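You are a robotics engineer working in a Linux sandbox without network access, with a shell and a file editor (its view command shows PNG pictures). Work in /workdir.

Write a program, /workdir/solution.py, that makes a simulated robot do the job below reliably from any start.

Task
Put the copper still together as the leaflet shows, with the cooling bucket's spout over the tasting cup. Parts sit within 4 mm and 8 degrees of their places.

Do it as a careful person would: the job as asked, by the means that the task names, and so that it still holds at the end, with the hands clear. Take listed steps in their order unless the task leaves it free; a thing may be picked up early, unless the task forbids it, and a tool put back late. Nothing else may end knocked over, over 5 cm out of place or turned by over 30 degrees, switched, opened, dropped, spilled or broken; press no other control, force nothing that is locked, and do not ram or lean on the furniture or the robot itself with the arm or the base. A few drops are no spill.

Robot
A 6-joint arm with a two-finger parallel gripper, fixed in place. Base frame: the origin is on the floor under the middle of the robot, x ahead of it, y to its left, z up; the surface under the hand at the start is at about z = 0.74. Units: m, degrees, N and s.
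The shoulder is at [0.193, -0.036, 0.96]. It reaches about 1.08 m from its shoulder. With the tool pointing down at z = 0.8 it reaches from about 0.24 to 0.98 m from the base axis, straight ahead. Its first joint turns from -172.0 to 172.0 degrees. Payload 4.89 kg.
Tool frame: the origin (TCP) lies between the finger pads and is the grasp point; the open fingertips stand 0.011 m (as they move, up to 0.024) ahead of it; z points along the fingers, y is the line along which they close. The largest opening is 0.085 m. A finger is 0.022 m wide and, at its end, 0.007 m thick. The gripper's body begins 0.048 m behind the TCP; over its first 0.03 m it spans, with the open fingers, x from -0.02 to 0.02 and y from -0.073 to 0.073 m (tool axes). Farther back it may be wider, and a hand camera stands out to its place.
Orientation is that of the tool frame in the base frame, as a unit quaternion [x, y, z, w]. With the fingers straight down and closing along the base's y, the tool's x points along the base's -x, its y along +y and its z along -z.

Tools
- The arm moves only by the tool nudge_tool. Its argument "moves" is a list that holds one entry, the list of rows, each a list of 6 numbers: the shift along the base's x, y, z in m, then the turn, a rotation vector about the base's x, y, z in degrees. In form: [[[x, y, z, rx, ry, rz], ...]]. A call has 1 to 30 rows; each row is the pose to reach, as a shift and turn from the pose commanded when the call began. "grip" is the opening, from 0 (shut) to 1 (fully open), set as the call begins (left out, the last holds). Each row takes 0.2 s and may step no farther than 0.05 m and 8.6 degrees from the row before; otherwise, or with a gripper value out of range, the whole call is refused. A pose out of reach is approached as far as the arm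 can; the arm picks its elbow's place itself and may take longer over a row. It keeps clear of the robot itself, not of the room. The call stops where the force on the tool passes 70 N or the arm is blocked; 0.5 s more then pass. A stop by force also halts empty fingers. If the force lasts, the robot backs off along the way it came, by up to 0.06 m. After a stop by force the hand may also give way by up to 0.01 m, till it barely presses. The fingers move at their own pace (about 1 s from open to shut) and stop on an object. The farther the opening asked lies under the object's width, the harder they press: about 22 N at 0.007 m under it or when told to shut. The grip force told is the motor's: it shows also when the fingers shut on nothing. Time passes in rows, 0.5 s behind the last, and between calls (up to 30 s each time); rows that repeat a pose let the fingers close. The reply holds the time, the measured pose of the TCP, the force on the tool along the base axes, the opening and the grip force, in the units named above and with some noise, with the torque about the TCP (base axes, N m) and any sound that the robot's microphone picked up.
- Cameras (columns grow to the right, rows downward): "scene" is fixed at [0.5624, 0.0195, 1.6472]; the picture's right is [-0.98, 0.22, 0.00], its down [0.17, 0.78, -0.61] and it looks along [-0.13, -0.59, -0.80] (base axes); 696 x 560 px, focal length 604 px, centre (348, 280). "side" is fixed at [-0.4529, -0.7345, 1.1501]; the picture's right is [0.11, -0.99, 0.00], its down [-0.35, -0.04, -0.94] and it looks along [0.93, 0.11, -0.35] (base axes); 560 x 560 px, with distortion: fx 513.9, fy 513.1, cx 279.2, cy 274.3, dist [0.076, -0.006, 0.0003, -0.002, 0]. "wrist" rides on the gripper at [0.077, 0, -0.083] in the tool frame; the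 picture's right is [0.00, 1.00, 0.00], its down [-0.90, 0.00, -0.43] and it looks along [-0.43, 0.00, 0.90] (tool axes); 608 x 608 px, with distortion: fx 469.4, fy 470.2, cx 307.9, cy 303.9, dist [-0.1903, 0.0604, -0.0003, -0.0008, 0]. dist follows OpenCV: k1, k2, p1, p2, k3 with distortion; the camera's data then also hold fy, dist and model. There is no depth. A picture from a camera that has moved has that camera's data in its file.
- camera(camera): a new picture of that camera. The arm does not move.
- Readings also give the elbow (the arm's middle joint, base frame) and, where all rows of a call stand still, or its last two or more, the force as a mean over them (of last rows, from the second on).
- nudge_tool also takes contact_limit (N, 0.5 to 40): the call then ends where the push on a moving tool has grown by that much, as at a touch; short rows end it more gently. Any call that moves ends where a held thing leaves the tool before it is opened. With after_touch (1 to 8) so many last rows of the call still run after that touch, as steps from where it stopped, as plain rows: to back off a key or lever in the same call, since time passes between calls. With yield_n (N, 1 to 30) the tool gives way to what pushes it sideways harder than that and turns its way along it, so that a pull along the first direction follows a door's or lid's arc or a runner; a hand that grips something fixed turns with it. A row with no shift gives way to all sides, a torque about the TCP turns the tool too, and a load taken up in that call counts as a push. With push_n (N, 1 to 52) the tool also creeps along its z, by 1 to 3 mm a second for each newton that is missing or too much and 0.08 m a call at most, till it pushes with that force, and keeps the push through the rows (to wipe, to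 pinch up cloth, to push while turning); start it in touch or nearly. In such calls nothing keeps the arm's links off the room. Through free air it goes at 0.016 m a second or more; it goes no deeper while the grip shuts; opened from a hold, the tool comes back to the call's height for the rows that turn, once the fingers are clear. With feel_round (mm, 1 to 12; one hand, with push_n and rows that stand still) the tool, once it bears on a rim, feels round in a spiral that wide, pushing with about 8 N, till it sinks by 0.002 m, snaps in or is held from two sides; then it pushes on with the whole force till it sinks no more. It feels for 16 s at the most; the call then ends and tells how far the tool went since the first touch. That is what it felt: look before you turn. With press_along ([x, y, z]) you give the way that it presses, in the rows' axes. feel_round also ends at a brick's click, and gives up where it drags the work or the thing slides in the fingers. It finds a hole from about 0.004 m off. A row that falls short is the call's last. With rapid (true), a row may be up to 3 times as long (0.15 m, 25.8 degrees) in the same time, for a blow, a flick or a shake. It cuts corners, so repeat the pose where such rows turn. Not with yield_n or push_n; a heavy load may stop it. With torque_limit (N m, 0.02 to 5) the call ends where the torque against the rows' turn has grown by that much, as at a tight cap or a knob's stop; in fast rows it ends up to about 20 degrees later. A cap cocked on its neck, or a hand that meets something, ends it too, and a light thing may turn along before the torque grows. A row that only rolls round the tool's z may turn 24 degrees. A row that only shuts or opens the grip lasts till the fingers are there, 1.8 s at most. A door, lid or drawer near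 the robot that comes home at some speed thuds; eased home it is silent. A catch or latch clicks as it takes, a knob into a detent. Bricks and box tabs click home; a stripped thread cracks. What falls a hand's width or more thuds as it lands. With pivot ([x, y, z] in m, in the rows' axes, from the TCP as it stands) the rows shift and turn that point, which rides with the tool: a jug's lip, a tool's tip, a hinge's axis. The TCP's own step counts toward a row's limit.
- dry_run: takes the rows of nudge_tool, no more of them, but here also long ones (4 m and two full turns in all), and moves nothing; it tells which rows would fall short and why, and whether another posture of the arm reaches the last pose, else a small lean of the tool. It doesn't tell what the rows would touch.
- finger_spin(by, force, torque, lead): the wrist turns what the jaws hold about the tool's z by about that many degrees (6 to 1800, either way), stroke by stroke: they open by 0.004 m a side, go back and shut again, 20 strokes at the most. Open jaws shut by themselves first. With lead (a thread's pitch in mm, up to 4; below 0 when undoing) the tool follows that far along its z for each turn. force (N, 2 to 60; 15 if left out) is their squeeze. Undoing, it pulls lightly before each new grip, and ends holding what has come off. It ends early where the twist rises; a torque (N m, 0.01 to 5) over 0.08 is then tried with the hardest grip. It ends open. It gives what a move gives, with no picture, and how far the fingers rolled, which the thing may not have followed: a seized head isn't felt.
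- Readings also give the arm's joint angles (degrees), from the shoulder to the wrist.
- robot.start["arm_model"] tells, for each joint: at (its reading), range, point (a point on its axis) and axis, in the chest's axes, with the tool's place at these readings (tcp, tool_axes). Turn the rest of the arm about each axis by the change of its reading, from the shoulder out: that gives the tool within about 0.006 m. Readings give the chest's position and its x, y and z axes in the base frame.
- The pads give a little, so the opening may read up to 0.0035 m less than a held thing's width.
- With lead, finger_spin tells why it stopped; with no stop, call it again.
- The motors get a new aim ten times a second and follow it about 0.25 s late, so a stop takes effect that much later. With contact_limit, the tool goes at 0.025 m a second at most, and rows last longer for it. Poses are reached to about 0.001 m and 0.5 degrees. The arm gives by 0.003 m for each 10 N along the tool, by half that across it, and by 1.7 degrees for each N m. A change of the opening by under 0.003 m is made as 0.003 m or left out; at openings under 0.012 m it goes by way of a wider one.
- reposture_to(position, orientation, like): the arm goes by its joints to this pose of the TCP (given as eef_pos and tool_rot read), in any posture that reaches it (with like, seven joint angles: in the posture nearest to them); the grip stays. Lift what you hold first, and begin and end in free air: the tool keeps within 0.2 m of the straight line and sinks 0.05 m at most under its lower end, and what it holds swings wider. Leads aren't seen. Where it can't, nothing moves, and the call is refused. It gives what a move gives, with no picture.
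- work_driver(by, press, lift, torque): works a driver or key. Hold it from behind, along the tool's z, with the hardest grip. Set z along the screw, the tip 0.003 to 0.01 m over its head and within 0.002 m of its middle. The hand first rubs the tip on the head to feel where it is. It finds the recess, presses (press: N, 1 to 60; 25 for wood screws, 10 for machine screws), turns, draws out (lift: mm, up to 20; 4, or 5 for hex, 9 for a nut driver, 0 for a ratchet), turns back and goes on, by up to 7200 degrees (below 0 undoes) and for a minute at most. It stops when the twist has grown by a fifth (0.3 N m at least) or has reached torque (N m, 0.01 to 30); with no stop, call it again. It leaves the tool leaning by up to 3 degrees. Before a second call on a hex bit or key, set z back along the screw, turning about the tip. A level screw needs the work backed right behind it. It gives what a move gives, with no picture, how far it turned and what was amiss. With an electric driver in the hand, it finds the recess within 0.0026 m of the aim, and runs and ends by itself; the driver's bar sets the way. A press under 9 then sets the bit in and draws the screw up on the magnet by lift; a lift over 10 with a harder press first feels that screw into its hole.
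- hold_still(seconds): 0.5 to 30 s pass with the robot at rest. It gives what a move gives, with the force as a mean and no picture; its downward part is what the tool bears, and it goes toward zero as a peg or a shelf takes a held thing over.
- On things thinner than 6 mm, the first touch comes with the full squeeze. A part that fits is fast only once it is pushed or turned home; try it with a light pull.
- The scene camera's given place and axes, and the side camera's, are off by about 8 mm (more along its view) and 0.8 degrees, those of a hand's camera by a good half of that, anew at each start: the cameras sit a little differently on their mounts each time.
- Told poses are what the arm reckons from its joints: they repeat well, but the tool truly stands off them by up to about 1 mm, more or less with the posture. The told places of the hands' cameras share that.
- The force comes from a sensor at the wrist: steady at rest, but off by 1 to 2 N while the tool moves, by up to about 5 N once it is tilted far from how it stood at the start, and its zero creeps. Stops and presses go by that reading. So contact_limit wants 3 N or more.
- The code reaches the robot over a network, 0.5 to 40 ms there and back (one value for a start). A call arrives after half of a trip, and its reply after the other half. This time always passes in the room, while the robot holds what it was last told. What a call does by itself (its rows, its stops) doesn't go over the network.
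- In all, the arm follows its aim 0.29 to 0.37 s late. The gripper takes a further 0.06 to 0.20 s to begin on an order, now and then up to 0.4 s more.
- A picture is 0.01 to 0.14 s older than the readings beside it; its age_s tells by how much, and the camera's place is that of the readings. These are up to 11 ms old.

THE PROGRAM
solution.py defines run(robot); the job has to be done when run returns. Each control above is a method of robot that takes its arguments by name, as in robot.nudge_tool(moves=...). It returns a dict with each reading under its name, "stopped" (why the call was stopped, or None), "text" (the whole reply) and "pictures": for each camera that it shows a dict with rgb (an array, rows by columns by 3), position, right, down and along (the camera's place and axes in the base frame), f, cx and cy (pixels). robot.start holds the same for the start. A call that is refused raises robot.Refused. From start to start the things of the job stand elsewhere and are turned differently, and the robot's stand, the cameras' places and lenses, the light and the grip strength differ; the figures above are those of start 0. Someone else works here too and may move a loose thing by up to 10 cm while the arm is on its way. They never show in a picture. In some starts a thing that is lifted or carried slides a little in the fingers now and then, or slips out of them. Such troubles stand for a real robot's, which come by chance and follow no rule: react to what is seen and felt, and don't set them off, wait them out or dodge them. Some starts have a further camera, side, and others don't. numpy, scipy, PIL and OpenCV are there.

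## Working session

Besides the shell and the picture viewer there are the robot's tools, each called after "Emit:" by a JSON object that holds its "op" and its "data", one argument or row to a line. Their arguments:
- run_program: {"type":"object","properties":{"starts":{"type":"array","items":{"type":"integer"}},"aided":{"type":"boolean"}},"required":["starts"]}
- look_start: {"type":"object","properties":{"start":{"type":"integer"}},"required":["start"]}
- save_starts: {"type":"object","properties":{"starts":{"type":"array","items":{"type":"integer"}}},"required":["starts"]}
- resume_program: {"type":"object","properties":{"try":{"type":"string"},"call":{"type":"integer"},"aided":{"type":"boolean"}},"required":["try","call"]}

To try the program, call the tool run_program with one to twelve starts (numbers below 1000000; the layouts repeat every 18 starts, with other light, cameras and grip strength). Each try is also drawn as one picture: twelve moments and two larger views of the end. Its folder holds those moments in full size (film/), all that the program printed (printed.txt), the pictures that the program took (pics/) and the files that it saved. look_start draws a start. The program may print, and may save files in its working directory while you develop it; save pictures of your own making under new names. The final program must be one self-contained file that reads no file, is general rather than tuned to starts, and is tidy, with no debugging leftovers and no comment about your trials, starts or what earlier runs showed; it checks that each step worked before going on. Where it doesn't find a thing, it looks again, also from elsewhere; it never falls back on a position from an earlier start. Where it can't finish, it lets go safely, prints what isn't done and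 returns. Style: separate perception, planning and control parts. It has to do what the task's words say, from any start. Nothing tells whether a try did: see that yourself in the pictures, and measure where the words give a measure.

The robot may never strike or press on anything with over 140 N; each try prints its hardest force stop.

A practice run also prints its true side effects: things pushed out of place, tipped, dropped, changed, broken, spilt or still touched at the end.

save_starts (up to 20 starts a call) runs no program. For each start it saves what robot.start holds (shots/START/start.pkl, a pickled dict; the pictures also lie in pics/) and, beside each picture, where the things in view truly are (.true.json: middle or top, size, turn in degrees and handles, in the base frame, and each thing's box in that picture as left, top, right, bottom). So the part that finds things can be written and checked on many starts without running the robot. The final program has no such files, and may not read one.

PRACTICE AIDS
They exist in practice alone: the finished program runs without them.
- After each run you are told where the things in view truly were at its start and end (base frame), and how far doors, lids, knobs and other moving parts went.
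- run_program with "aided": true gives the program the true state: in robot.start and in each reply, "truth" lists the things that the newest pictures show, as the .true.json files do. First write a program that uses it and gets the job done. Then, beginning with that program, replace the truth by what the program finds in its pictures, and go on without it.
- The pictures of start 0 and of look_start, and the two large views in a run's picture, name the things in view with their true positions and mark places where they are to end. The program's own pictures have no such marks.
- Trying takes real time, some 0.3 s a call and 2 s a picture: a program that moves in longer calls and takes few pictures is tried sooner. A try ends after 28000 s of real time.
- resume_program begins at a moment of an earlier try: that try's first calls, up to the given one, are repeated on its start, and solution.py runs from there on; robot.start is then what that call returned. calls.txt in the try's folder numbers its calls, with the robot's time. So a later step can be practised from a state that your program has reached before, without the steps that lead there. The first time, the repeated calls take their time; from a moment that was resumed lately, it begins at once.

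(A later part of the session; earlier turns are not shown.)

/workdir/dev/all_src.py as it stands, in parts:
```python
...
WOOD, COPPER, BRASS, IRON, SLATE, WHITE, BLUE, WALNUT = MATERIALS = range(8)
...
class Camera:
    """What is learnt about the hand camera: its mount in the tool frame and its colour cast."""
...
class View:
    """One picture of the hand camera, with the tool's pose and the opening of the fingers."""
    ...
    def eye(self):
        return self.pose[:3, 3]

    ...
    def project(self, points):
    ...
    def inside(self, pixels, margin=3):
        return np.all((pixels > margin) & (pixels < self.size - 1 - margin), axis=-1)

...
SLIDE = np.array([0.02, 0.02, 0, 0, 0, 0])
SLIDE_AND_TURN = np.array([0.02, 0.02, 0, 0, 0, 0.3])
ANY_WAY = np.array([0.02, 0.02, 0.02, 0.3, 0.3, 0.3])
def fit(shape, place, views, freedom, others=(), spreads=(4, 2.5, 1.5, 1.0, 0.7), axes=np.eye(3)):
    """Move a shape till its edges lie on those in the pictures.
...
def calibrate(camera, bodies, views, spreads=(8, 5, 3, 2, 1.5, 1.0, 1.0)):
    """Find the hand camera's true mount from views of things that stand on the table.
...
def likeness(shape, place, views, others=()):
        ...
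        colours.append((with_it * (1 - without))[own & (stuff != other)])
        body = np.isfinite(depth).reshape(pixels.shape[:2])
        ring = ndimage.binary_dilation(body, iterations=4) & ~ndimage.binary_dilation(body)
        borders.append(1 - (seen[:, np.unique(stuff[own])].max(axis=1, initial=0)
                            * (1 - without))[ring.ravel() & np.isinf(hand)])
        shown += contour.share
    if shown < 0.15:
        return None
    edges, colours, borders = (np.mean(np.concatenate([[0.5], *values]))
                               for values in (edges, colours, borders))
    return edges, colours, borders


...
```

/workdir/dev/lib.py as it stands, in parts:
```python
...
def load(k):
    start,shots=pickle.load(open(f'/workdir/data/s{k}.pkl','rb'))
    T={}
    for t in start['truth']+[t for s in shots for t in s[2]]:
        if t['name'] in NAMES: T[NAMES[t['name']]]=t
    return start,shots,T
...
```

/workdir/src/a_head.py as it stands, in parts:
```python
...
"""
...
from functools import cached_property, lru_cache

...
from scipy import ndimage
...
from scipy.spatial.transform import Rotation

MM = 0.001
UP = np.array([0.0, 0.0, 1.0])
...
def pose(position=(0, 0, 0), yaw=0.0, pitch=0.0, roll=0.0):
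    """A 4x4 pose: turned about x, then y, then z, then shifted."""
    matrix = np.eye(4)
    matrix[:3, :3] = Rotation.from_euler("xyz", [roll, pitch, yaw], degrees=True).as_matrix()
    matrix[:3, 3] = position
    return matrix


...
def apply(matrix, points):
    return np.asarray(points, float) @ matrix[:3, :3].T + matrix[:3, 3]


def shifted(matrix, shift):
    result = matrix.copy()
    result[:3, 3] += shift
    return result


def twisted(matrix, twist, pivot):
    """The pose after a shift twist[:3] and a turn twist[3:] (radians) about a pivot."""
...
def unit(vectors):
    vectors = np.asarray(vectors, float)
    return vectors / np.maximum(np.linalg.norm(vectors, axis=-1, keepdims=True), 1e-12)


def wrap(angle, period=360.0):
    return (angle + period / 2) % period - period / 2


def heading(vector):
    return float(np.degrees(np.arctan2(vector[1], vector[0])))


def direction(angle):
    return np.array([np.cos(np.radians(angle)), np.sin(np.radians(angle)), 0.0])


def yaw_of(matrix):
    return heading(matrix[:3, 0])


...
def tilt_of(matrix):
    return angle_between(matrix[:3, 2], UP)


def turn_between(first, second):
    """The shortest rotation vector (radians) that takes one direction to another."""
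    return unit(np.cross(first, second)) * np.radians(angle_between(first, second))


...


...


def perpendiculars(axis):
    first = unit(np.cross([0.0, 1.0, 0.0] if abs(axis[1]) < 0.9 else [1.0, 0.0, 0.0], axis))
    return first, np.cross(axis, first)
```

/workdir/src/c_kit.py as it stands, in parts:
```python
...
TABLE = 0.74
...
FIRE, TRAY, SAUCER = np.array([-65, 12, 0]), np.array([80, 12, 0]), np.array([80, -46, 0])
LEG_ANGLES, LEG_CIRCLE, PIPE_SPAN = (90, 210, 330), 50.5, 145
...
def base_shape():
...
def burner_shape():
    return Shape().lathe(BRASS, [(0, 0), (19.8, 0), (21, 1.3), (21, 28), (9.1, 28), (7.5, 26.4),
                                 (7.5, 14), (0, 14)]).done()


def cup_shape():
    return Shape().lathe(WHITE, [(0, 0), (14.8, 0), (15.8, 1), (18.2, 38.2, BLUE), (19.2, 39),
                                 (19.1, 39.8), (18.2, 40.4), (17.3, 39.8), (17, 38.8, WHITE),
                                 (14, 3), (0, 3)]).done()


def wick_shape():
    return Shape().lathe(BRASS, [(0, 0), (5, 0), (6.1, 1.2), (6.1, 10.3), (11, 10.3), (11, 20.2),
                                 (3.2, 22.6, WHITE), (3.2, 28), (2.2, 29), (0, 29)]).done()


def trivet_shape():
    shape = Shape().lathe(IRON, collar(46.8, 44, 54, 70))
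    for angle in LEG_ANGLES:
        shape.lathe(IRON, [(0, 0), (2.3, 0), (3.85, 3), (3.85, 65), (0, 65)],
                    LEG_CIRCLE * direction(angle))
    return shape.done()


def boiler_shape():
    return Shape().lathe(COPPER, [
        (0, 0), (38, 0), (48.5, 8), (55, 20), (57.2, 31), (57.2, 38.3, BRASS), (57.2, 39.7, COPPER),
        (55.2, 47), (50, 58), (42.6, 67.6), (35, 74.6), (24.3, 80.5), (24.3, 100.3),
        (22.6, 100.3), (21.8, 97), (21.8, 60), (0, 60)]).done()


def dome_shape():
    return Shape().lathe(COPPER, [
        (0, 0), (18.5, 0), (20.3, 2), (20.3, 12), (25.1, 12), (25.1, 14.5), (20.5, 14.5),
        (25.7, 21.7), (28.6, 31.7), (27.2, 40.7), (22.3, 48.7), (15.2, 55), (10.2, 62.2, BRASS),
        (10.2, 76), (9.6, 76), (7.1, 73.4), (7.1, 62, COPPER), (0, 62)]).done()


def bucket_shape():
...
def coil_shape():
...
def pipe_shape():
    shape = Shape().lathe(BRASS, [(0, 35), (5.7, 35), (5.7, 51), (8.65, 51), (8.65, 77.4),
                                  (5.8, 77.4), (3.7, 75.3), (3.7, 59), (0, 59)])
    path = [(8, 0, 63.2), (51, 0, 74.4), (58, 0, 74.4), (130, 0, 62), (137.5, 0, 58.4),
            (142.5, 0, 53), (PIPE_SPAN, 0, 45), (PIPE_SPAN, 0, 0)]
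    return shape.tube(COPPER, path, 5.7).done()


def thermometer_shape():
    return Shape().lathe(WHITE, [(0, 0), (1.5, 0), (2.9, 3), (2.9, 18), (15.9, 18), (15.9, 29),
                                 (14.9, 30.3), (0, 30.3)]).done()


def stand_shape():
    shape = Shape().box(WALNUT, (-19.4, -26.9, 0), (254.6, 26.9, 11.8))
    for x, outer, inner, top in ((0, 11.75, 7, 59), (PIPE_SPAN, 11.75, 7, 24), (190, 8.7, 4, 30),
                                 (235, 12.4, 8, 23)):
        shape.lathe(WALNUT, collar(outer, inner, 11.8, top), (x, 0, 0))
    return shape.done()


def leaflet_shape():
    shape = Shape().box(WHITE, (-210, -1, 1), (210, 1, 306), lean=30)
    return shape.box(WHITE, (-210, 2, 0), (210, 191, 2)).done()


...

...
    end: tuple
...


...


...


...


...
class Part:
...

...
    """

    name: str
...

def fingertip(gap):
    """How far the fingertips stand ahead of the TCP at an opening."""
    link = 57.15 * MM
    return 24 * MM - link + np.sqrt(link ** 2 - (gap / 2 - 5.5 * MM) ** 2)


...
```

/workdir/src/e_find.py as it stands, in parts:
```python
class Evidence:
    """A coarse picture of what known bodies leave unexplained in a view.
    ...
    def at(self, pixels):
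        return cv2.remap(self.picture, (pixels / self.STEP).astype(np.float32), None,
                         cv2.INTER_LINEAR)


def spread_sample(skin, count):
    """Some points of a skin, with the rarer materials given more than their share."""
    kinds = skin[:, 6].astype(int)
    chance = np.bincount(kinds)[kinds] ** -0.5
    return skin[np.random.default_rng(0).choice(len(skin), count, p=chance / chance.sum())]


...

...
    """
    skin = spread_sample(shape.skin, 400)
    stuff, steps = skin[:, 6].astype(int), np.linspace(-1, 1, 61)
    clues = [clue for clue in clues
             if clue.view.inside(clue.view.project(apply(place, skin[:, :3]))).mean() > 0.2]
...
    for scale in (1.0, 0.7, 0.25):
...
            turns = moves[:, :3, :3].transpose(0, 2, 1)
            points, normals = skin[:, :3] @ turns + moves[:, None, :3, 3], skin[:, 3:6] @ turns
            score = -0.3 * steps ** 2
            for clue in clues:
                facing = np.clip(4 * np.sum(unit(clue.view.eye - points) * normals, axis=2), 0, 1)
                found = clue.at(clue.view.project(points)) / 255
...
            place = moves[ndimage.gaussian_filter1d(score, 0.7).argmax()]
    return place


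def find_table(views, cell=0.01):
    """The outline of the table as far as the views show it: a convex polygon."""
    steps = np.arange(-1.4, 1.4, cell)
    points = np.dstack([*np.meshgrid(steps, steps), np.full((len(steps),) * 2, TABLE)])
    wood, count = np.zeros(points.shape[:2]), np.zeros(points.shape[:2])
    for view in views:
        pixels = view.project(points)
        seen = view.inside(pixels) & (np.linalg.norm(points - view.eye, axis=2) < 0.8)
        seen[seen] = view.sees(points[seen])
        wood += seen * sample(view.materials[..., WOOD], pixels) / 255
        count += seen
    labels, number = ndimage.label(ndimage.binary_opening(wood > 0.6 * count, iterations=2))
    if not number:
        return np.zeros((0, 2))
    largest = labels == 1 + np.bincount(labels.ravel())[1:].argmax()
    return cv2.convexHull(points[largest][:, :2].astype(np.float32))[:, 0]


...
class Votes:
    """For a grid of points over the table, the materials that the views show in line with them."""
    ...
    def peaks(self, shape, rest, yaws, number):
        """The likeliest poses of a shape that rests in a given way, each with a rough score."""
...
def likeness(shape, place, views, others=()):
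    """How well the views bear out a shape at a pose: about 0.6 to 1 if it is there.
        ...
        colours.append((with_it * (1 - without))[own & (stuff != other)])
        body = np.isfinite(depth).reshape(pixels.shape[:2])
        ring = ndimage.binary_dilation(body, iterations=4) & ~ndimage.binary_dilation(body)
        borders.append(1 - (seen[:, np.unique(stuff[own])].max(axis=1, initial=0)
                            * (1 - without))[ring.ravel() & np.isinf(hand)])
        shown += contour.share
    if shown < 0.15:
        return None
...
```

```bash
cd /workdir
python - <<'E'
s=open('src/a_head.py').read()
s=s.replace("from functools import","from dataclasses import dataclass\nfrom functools import").replace("from scipy.spatial.transform","from scipy.spatial import ConvexHull, cKDTree\nfrom scipy.spatial.transform")
s=s.replace('''def perpendiculars''','''def rotation_between(first, second):
    """The rotation vector (radians) that takes one pose's axes to another's."""
    return Rotation.from_matrix(second[:3, :3] @ first[:3, :3].T).as_rotvec()


def blend(first, second, share):
    """A pose on the straight way from one pose to another."""
    twist = np.r_[second[:3, 3] - first[:3, 3], rotation_between(first, second)]
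    return twisted(first, share * twist, first[:3, 3])


def perpendiculars''')
open('src/a_head.py','w').write(s)

s=open('src/c_kit.py').read()
s=s.replace('''def fingertip(gap)''','''@dataclass(frozen=True)
class Handle:
    """A stretch of a part that the pads can pinch (mm), and the directions to pinch it along."""

    start: tuple
    end: tuple
    width: float
    closings: tuple = ((0, 1, 0),)


def waist(foot, top, width, period=15):
    """A round handle on a part's own axis."""
    return Handle((0, 0, foot), (0, 0, top), width,
                  tuple(tuple(direction(angle)) for angle in range(0, period, 15)))


def trivet_handles():
    for angle in (0, 30, 60):
        out = direction(angle)
        yield Handle(tuple(45 * out + 54 * UP), tuple(45 * out + 70 * UP), 4,
                     (tuple(out), tuple(-out)))


def pipe_handles():
    along = unit((72, 0, -12.4))
    closings = tuple(tuple(Rotation.from_rotvec(angle * along, degrees=True).apply((0, side, 0)))
                     for angle in (0, -15, 15, -30, 30) for side in (-1, 1))
    yield Handle((60, 0, 74.1), (84, 0, 69.9), 11.4, closings)


@dataclass(eq=False)
class Part:
    """A thing on the table.

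    It is the same after a turn by its period (0 if it is round). A part of the still has its seat
    (mm) on a host, goes into it by the depth, and is held by one of its handles.
    """

    name: str
    shape: Shape
    period: int = 360
    host: "Part" = None
    seat: tuple = (0, 0, 0)
    depth: float = 0.0
    handles: tuple = ()


BASE = Part("still base", base_shape())
STAND = Part("pipe stand", stand_shape())
LEAFLET = Part("leaflet", leaflet_shape())
BURNER = Part("spirit burner", burner_shape(), 0, BASE, FIRE + 20 * UP, 6, (waist(4, 28, 42),))
CUP = Part("tasting cup", cup_shape(), 0, BASE, SAUCER + 20 * UP, 6, (waist(24, 40, 38),))
WICK = Part("wick holder", wick_shape(), 0, BURNER, 17.7 * UP, 10, (waist(10.3, 20.2, 22),))
TRIVET = Part("trivet", trivet_shape(), 120, BASE, FIRE + 20 * UP, 9, tuple(trivet_handles()))
BOILER = Part("boiler", boiler_shape(), 0, TRIVET, 65.4 * UP, 5, (waist(81, 100, 48.6),))
DOME = Part("dome", dome_shape(), 0, BOILER, 88.3 * UP, 12, (waist(62.5, 76, 20.4),))
BUCKET = Part("cooling bucket", bucket_shape(), 360, BASE, TRAY + 93 * UP, 7,
              (waist(55, 85, 57.1, 360),))
COIL = Part("coil", coil_shape(), 90, BUCKET, 11 * UP, 74, (waist(79, 105, 20.5, 90),))
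PIPE = Part("swan neck", pipe_shape(), 360, DOME, 25 * UP, 16, tuple(pipe_handles()))
THERMOMETER = Part("thermometer", thermometer_shape(), 0, PIPE, 59.4 * UP, 18,
                   (waist(18, 30, 31.8),))

STEPS = (BURNER, CUP, WICK, TRIVET, BOILER, DOME, BUCKET, COIL, PIPE, THERMOMETER)
LARGEST_FIRST = (BOILER, BUCKET, PIPE, TRIVET, COIL, DOME, BURNER, CUP, THERMOMETER, WICK)


def fingertip(gap)''')
open('src/c_kit.py','w').write(s)

s=open('src/e_find.py').read()
old=s[s.index("def align("):s.index("def find_table")]
new='''def align(shape, place, clues, ranges, pivot, axes=np.eye(3)):
    """Move a shape by up to the ranges, along and about the axes, till it covers its colours.

    The pivot of the turns is a point of the shape.
    """
    skin = spread_sample(shape.skin, 400)
    stuff, steps = skin[:, 6].astype(int), np.linspace(-1, 1, 61)
    clues = [clue for clue in clues
             if clue.view.inside(clue.view.project(apply(place, skin[:, :3]))).mean() > 0.2]
    ways = (np.kron(np.eye(2), axes) * ranges).T[np.flatnonzero(ranges)]
    for scale in (1.0, 0.7, 0.25):
        for way in ways:
            moves = np.array([twisted(place, step * scale * way, apply(place, pivot))
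                              for step in steps])
            turns = moves[:, :3, :3].transpose(0, 2, 1)
            points, normals = skin[:, :3] @ turns + moves[:, None, :3, 3], skin[:, 3:6] @ turns
            score = -0.3 * steps ** 2
            for clue in clues:
                facing = np.clip(4 * np.sum(unit(clue.view.eye - points) * normals, axis=2), 0, 1)
                found = clue.at(clue.view.project(points)) / 255
                own = found[:, np.arange(len(skin)), stuff]
                gain = 0.3 - np.maximum(found[..., WOOD], 0.6 * (1 - own))
                score += np.sum(facing * gain * (found[..., -1] > 0.99), axis=1)
            place = moves[ndimage.gaussian_filter1d(score, 0.7).argmax()]
    return place


'''
s=s.replace(old,new)
s=s.replace('''    edges, colours, borders = (np.mean(np.concatenate([[0.5], *values]))
                               for values in (edges, colours, borders))
    return edges, colours, borders
''','''    return float(np.prod([np.mean(np.concatenate([[0.7], *values]))
                          for values in (edges, colours, borders)]) / 0.7)
''')
open('src/e_find.py','w').write(s)
E
cat > src/e_world.py <<'E'
@lru_cache(maxsize=None)
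def rests(part):
    """The ways in which a part can rest on the table, upright first, as poses about its middle."""
    shape = part.shape
    centre = shape.skin[:, :3].mean(axis=0)
    hull = ConvexHull(shape.cloud)
    downs = hull.equations[:, :3]
    heights = -(hull.equations[:, 3] + downs @ centre)
    found = [-UP]
    for index in np.argsort(heights):
        down, near = downs[index], downs @ downs[index] > np.cos(np.radians(9))
        copies = [apply(pose(yaw=angle), down) for angle in range(0, 360, part.period or 5)]
        if (heights[index] <= heights[near].min() + 0.05 * MM
                and np.max(np.array(copies) @ np.array(found).T) < np.cos(np.radians(25))):
            found.append(down)
    poses = []
    for down in found:
        turn = pose(roll=180) if down[2] > 0.999 else twisted(
            np.eye(4), np.r_[0, 0, 0, turn_between(down, -UP)], np.zeros(3))
        middle = apply(turn, pivot_of(part))
        poses.append(shifted(turn, (-middle[0], -middle[1], -apply(turn, shape.cloud)[:, 2].min())))
    return poses


def pivot_of(part):
    """The point of a part about which it is turned in a search: on its axis, if it has one."""
    return part.shape.middle * (UP if part.shape.reach < 0.095 and part is not PIPE else 1)


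def square(centre, half):
    return np.asarray(centre)[:2] + half * np.array([(-1, -1), (1, -1), (1, 1), (-1, 1)])


class World:
    """Where the things are, as far as the pictures have shown it."""

    SURE = 0.42

    def __init__(self):
        self.poses, self.seated, self.table = {}, [], np.zeros((0, 2))

    def bodies(self, *without):
        return [(part.shape, place) for part, place in self.poses.items() if part not in without]

    def around(self, place, *without):
        """The bodies that are near enough to a place to hide it or be seen behind it."""
        return [(shape, other) for shape, other in self.bodies(*without)
                if np.linalg.norm(apply(other, shape.middle) - place[:3, 3]) < shape.reach + 0.3]

    def seat(self, part):
        """The pose in which a part belongs, going by where its host is."""
        place = pose(apply(self.poses[part.host], np.array(part.seat) * MM),
                     yaw_of(self.poses[BASE]))
        if part is PIPE:
            socket = apply(self.poses[COIL], 100 * MM * UP)
            place = pose(place[:3, 3], heading(socket - place[:3, 3]))
            place[:2, 3] += (socket - apply(place, (PIPE_SPAN * MM, 0, 0)))[:2] / 2
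        return place

    def rate(self, part, place, views, extra=()):
        return likeness(part.shape, place, views, [*self.around(place, part), *extra])

    def refine(self, part, place, views, freedom=None, extra=(), spreads=(4, 2.5, 1.5, 1.0, 0.7)):
        """Fit a part to the views; by default it may slide and turn as it does on a table."""
        if freedom is None:
            freedom = SLIDE_AND_TURN if part.period or tilt_of(place) > 10 else SLIDE
        return fit(part.shape, place, views, freedom, [*self.around(place, part), *extra], spreads)

    def follow(self, part, views, extra=()):
        """Update a part's pose if it is about where it was. None if the views can't tell."""
        place = self.refine(part, self.poses[part], views, extra=extra)
        score = self.rate(part, place, views, extra)
        if score is not None and score > self.SURE:
            self.poses[part] = place
        return None if score is None else score > self.SURE

    def pick_out(self, part, votes, clues, fallen=False):
        """The best of the poses that the votes suggest for a part, with its score."""
        shape, large = part.shape, part.shape.reach > 0.12
        ways = rests(part) if fallen else rests(part)[:1]
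        if part is PIPE:
            ways = [shifted(ways[0], 12 * MM * UP), *ways[1:]]
        guesses = []
        for rest in ways:
            spins = tilt_of(rest) < 5 and part in (BUCKET, COIL) or (
                not part.period and abs(rest[2, 2]) > 0.99)
            yaws = range(0, 1 if spins else 360 if tilt_of(rest) > 5 else part.period,
                         6 if large else 12)
            turn = np.radians(part.period / 2) if spins else 0.15
            guesses += [(*peak, turn) for peak in votes.peaks(shape, rest, yaws, 4)]
        best = (0.0, None)
        for _, place, turn in sorted(guesses, key=lambda guess: -guess[0])[:8 if fallen else 4]:
            views = [clue.view for clue in clues if clue.view.inside(
                clue.view.project(apply(place, shape.middle)), -600 * shape.reach)]
            lift = 0.0 if large or part is PIPE else 0.025
            level = align(shape, place, clues, np.array([0.012, 0.012, 0, 0, 0, turn]),
                          pivot_of(part))
            options = [self.refine(part, level, views,
                                   spreads=(8, 5, 3, 2, 1) if large else (4, 2, 1))]
            scores = [self.rate(part, options[0], views) or 0.0]
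            if lift and 0.1 < scores[0] < 0.7:
                raised = align(shape, level, clues, np.array([0.01, 0.01, lift, 0, 0, 0]),
                               pivot_of(part))
                options.append(self.refine(part, raised, views, ANY_WAY, spreads=(4, 2, 1)))
                sunk = apply(options[1], shape.cloud)[:, 2].min() < TABLE - 3 * MM
                scores.append(0.0 if sunk else (self.rate(part, options[1], views) or 0.0) - 0.1)
            if max(scores) > best[0]:
                best = (max(scores), options[np.argmax(scores)])
            if best[0] > 0.72 and not large:
                break
        return best

    def search(self, parts, views, area=None, fallen=False, least=SURE):
        """Look for parts anywhere in an area, by default the table. Returns those not found."""
        for part in parts:
            self.poses.pop(part, None)
        clues = [Evidence(view, self.bodies()) for view in views]
        votes = Votes(clues, self.table if area is None else area,
                      max(part.shape.reach for part in parts) + 0.02)
        for part in parts:
            score, place = self.pick_out(part, votes, clues, fallen)
            if score > least:
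                self.poses[part] = place
        return [part for part in parts if part not in self.poses]


E
cat >> dev/lib.py <<'E'
PARTS=dict(base=BASE,stand=STAND,leaflet=LEAFLET,burner=BURNER,cup=CUP,wick=WICK,trivet=TRIVET,boiler=BOILER,dome=DOME,bucket=BUCKET,coil=COIL,pipe=PIPE,thermometer=THERMOMETER)
SHORT={v:k for k,v in PARTS.items()}
E
cat > dev/t4.py <<'E'
exec(open('/workdir/dev/lib.py').read())
if sys.argv[1]=='18':
  for p in STEPS: print(p.name,round(p.shape.reach,3),[round(tilt_of(r)) for r in rests(p)])
for k in map(int,sys.argv[1:]):
    t0=time.time()
    start,shots,T=load(k);cam=Camera();V=[View(s[1],cam,0.085) for s in shots if s[0]=='survey']
    mt,Q=pickle.load(open(f'/workdir/data/fit{k}.pkl','rb'))
    w=World();w.table=find_table(V)
    w.search([BASE],V,least=0.2)
    w.poses[BASE],=calibrate(cam,w.bodies(),V,(12,8,5,3,2,1.5,1,1))
    o=f"{k} mount {np.round((cam.mount-mt)[:3,3]/MM,1)} {np.degrees(np.linalg.norm(rotation_between(cam.mount,mt))):.2f} "
    miss=w.search([LEAFLET,STAND],V)+w.search(LARGEST_FIRST,V)
    for p,pl in w.poses.items():
        n=SHORT[p]
        if n in Q:
            d=np.linalg.norm((pl-Q[n])[:3,3])/MM;y=wrap(yaw_of(pl)-yaw_of(Q[n]),p.period) if p.period else 0
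            o+=f"{n[:3]} {w.rate(p,pl,V):.2f}"+(f"(d{d:.0f} y{y:.0f} t{tilt_of(pl):.0f})" if d>2 or abs(y)>2 or tilt_of(pl)>0.1 else '')+' '
    print(o,[p.name for p in miss],f"{time.time()-t0:.0f}s",flush=True)
E
python dev/t4.py 18 19 20 21 22 23 24 25 26 > /tmp/o1 2>&1 & python dev/t4.py 27 28 29 30 31 32 33 34 35 >/tmp/o2 2>&1; wait; cat /tmp/o1 /tmp/o2
```

```text
spirit burner 0.027 [0, 180, 90, 46]
tasting cup 0.029 [0, 85, 180, 47, 148]
wick holder 0.017 [0, 90, 135, 62, 180]
trivet 0.067 [0, 180, 71, 147, 99, 105, 63, 63]
boiler 0.066 [0, 121, 180, 91, 37, 62]
dome 0.044 [0, 116, 80, 49, 180]
cooling bucket 0.063 [0, 90, 90, 90, 60, 48, 47, 180, 90, 90, 39]
coil 0.057 [0, 83, 83, 83, 123, 123, 180]
swan neck 0.09 [0, 90, 90, 134, 134, 162, 162, 42, 42, 119, 119, 131, 131, 90, 90, 73, 73, 90, 90, 80, 80, 79]
thermometer 0.023 [0, 180, 51, 90, 129]
18 mount [-1.7  2.5 -0.9] 0.26 bas 0.83(d2 y0 t0) lea 0.77(d3 y0 t0) sta 0.84(d2 y0 t0) boi 0.83(d2 y0 t0) buc 0.83(d2 y0 t0) pip 0.82(d2 y0 t0) tri 0.64 coi 0.74(d2 y-20 t0) dom 0.82(d2 y0 t0) bur 0.92(d2 y0 t0) cup 0.53(d2 y0 t0) the 0.71(d2 y0 t0) wic 0.83(d2 y0 t0)  [] 45s
19 mount [-0.2  0.6 -0.4] 0.11 bas 0.90 lea 0.82 sta 0.94 boi 0.83 buc 0.80 pip 0.89 tri 0.75 coi 0.84 dom 0.85 bur 0.96 cup 0.54 the 0.77 wic 0.80  [] 29s
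20 mount [1.  1.  0.2] 0.09 bas 0.87(d2 y0 t0) lea 0.76 sta 0.95(d2 y0 t0) boi 0.89(d2 y0 t0) buc 0.91(d2 y-0 t0) pip 0.91(d2 y0 t0) tri 0.74 coi 0.81 dom 0.90(d2 y0 t0) bur 0.98(d2 y0 t0) cup 0.61(d2 y0 t0) the 0.86 wic 0.86(d2 y0 t0)  [] 32s
21 mount [-1.3  0.3 -0.5] 0.06 bas 0.88 lea 0.76 sta 0.96 boi 0.85 buc 0.88 pip 0.93 tri 0.76 coi 0.77(d1 y-22 t0) dom 0.93 bur 0.97 cup 0.61 the 0.80 wic 0.93  [] 27s
22 mount [-0.2  0.5 -0.3] 0.10 bas 0.90 lea 0.83 sta 0.94 boi 0.89 buc 0.86 pip 0.91 tri 0.73 coi 0.88 dom 0.92 bur 0.94 cup 0.58 the 0.80 wic 0.87  [] 26s
23 mount [-0.5  0.  -0.3] 0.12 bas 0.86 lea 0.81 sta 0.89 boi 0.84 buc 0.81 pip 0.85 tri 0.65 coi 0.83 dom 0.81 bur 0.91 cup 0.59 the 0.78 wic 0.81  [] 29s
24 mount [-0.8  1.  -0.5] 0.17 bas 0.79 lea 0.80(d3 y1 t0) sta 0.95(d2 y0 t0) boi 0.91 buc 0.87 pip 0.94 tri 0.80 coi 0.88 dom 0.90 bur 0.94 cup 0.60 the 0.84 wic 0.79  [] 28s
25 mount [-1.3  0.5 -0.5] 0.17 bas 0.76 lea 0.82 sta 0.88 boi 0.76 buc 0.77 pip 0.79 tri 0.61 coi 0.79 dom 0.83 bur 0.93 cup 0.57 the 0.81 wic 0.77  [] 29s
26 mount [ 0.6  0.8 -0.1] 0.12 bas 0.78 lea 0.85 sta 0.90 boi 0.77 buc 0.83 pip 0.91 tri 0.72 coi 0.82 dom 0.87 bur 0.91 cup 0.58 the 0.79 wic 0.90  [] 24s
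27 mount [-1.3  1.6 -1.3] 0.24 bas 0.80 lea 0.69 sta 0.84 boi 0.77 buc 0.77 pip 0.77 tri 0.62 coi 0.80 dom 0.81 bur 0.92 cup 0.50 the 0.79 wic 0.75(d2 y0 t1)  [] 46s
28 mount [-0.4  0.5 -0.1] 0.16 bas 0.82 lea 0.78 sta 0.89 boi 0.78 buc 0.78 pip 0.86 tri 0.67 coi 0.84 dom 0.85 bur 0.86 cup 0.55 the 0.77 wic 0.85  [] 39s
29 mount [-0.8  0.2 -0.3] 0.10 bas 0.87 lea 0.86 sta 0.95 boi 0.78 buc 0.89 pip 0.89 tri 0.73 coi 0.77(d1 y-40 t0) dom 0.90 bur 0.90 cup 0.55 the 0.80 wic 0.86  [] 27s
30 mount [ 0.3 -0.4 -0.2] 0.02 bas 0.90 lea 0.70 sta 0.88 boi 0.75 buc 0.77 pip 0.87 tri 0.69 coi 0.82 dom 0.81 bur 0.90 cup 0.57 the 0.73 wic 0.81  [] 30s
31 mount [-2.8 -0.2 -1.6] 0.23 bas 0.92 lea 0.74(d4 y1 t0) sta 0.95 boi 0.84 buc 0.86 pip 0.92 tri 0.78 coi 0.89 dom 0.92 bur 0.91 cup 0.57 the 0.75 wic 0.90  [] 24s
32 mount [-1.3  1.  -1.1] 0.14 bas 0.83 lea 0.78 sta 0.87 boi 0.81 buc 0.78 pip 0.84 tri 0.65 coi 0.73(d1 y-20 t0) dom 0.78 bur 0.92 cup 0.50 the 0.79 wic 0.84  [] 30s
33 mount [-0.7  1.8 -0.4] 0.13 bas 0.87 lea 0.76(d2 y1 t0) sta 0.97 boi 0.76 buc 0.87 pip 0.94 tri 0.81 coi 0.78(d1 y20 t0) dom 0.89 bur 0.91 cup 0.57 the 0.86 wic 0.90  [] 32s
34 mount [-0.7 -0.5 -0.4] 0.10 bas 0.81 lea 0.57(d9 y0 t0) sta 0.91 boi 0.79 buc 0.84 pip 0.84 tri 0.67 coi 0.85 dom 0.83 bur 0.90 cup 0.54 the 0.75 wic 0.82  [] 27s
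35 mount [-1.7 -0.2 -0.7] 0.20 bas 0.91 lea 0.51(d10 y1 t0) sta 0.93 boi 0.83 buc 0.83 pip 0.85 tri 0.76 coi 0.87 dom 0.87 bur 0.91 cup 0.57 the 0.87 wic 0.82  [] 26s
```

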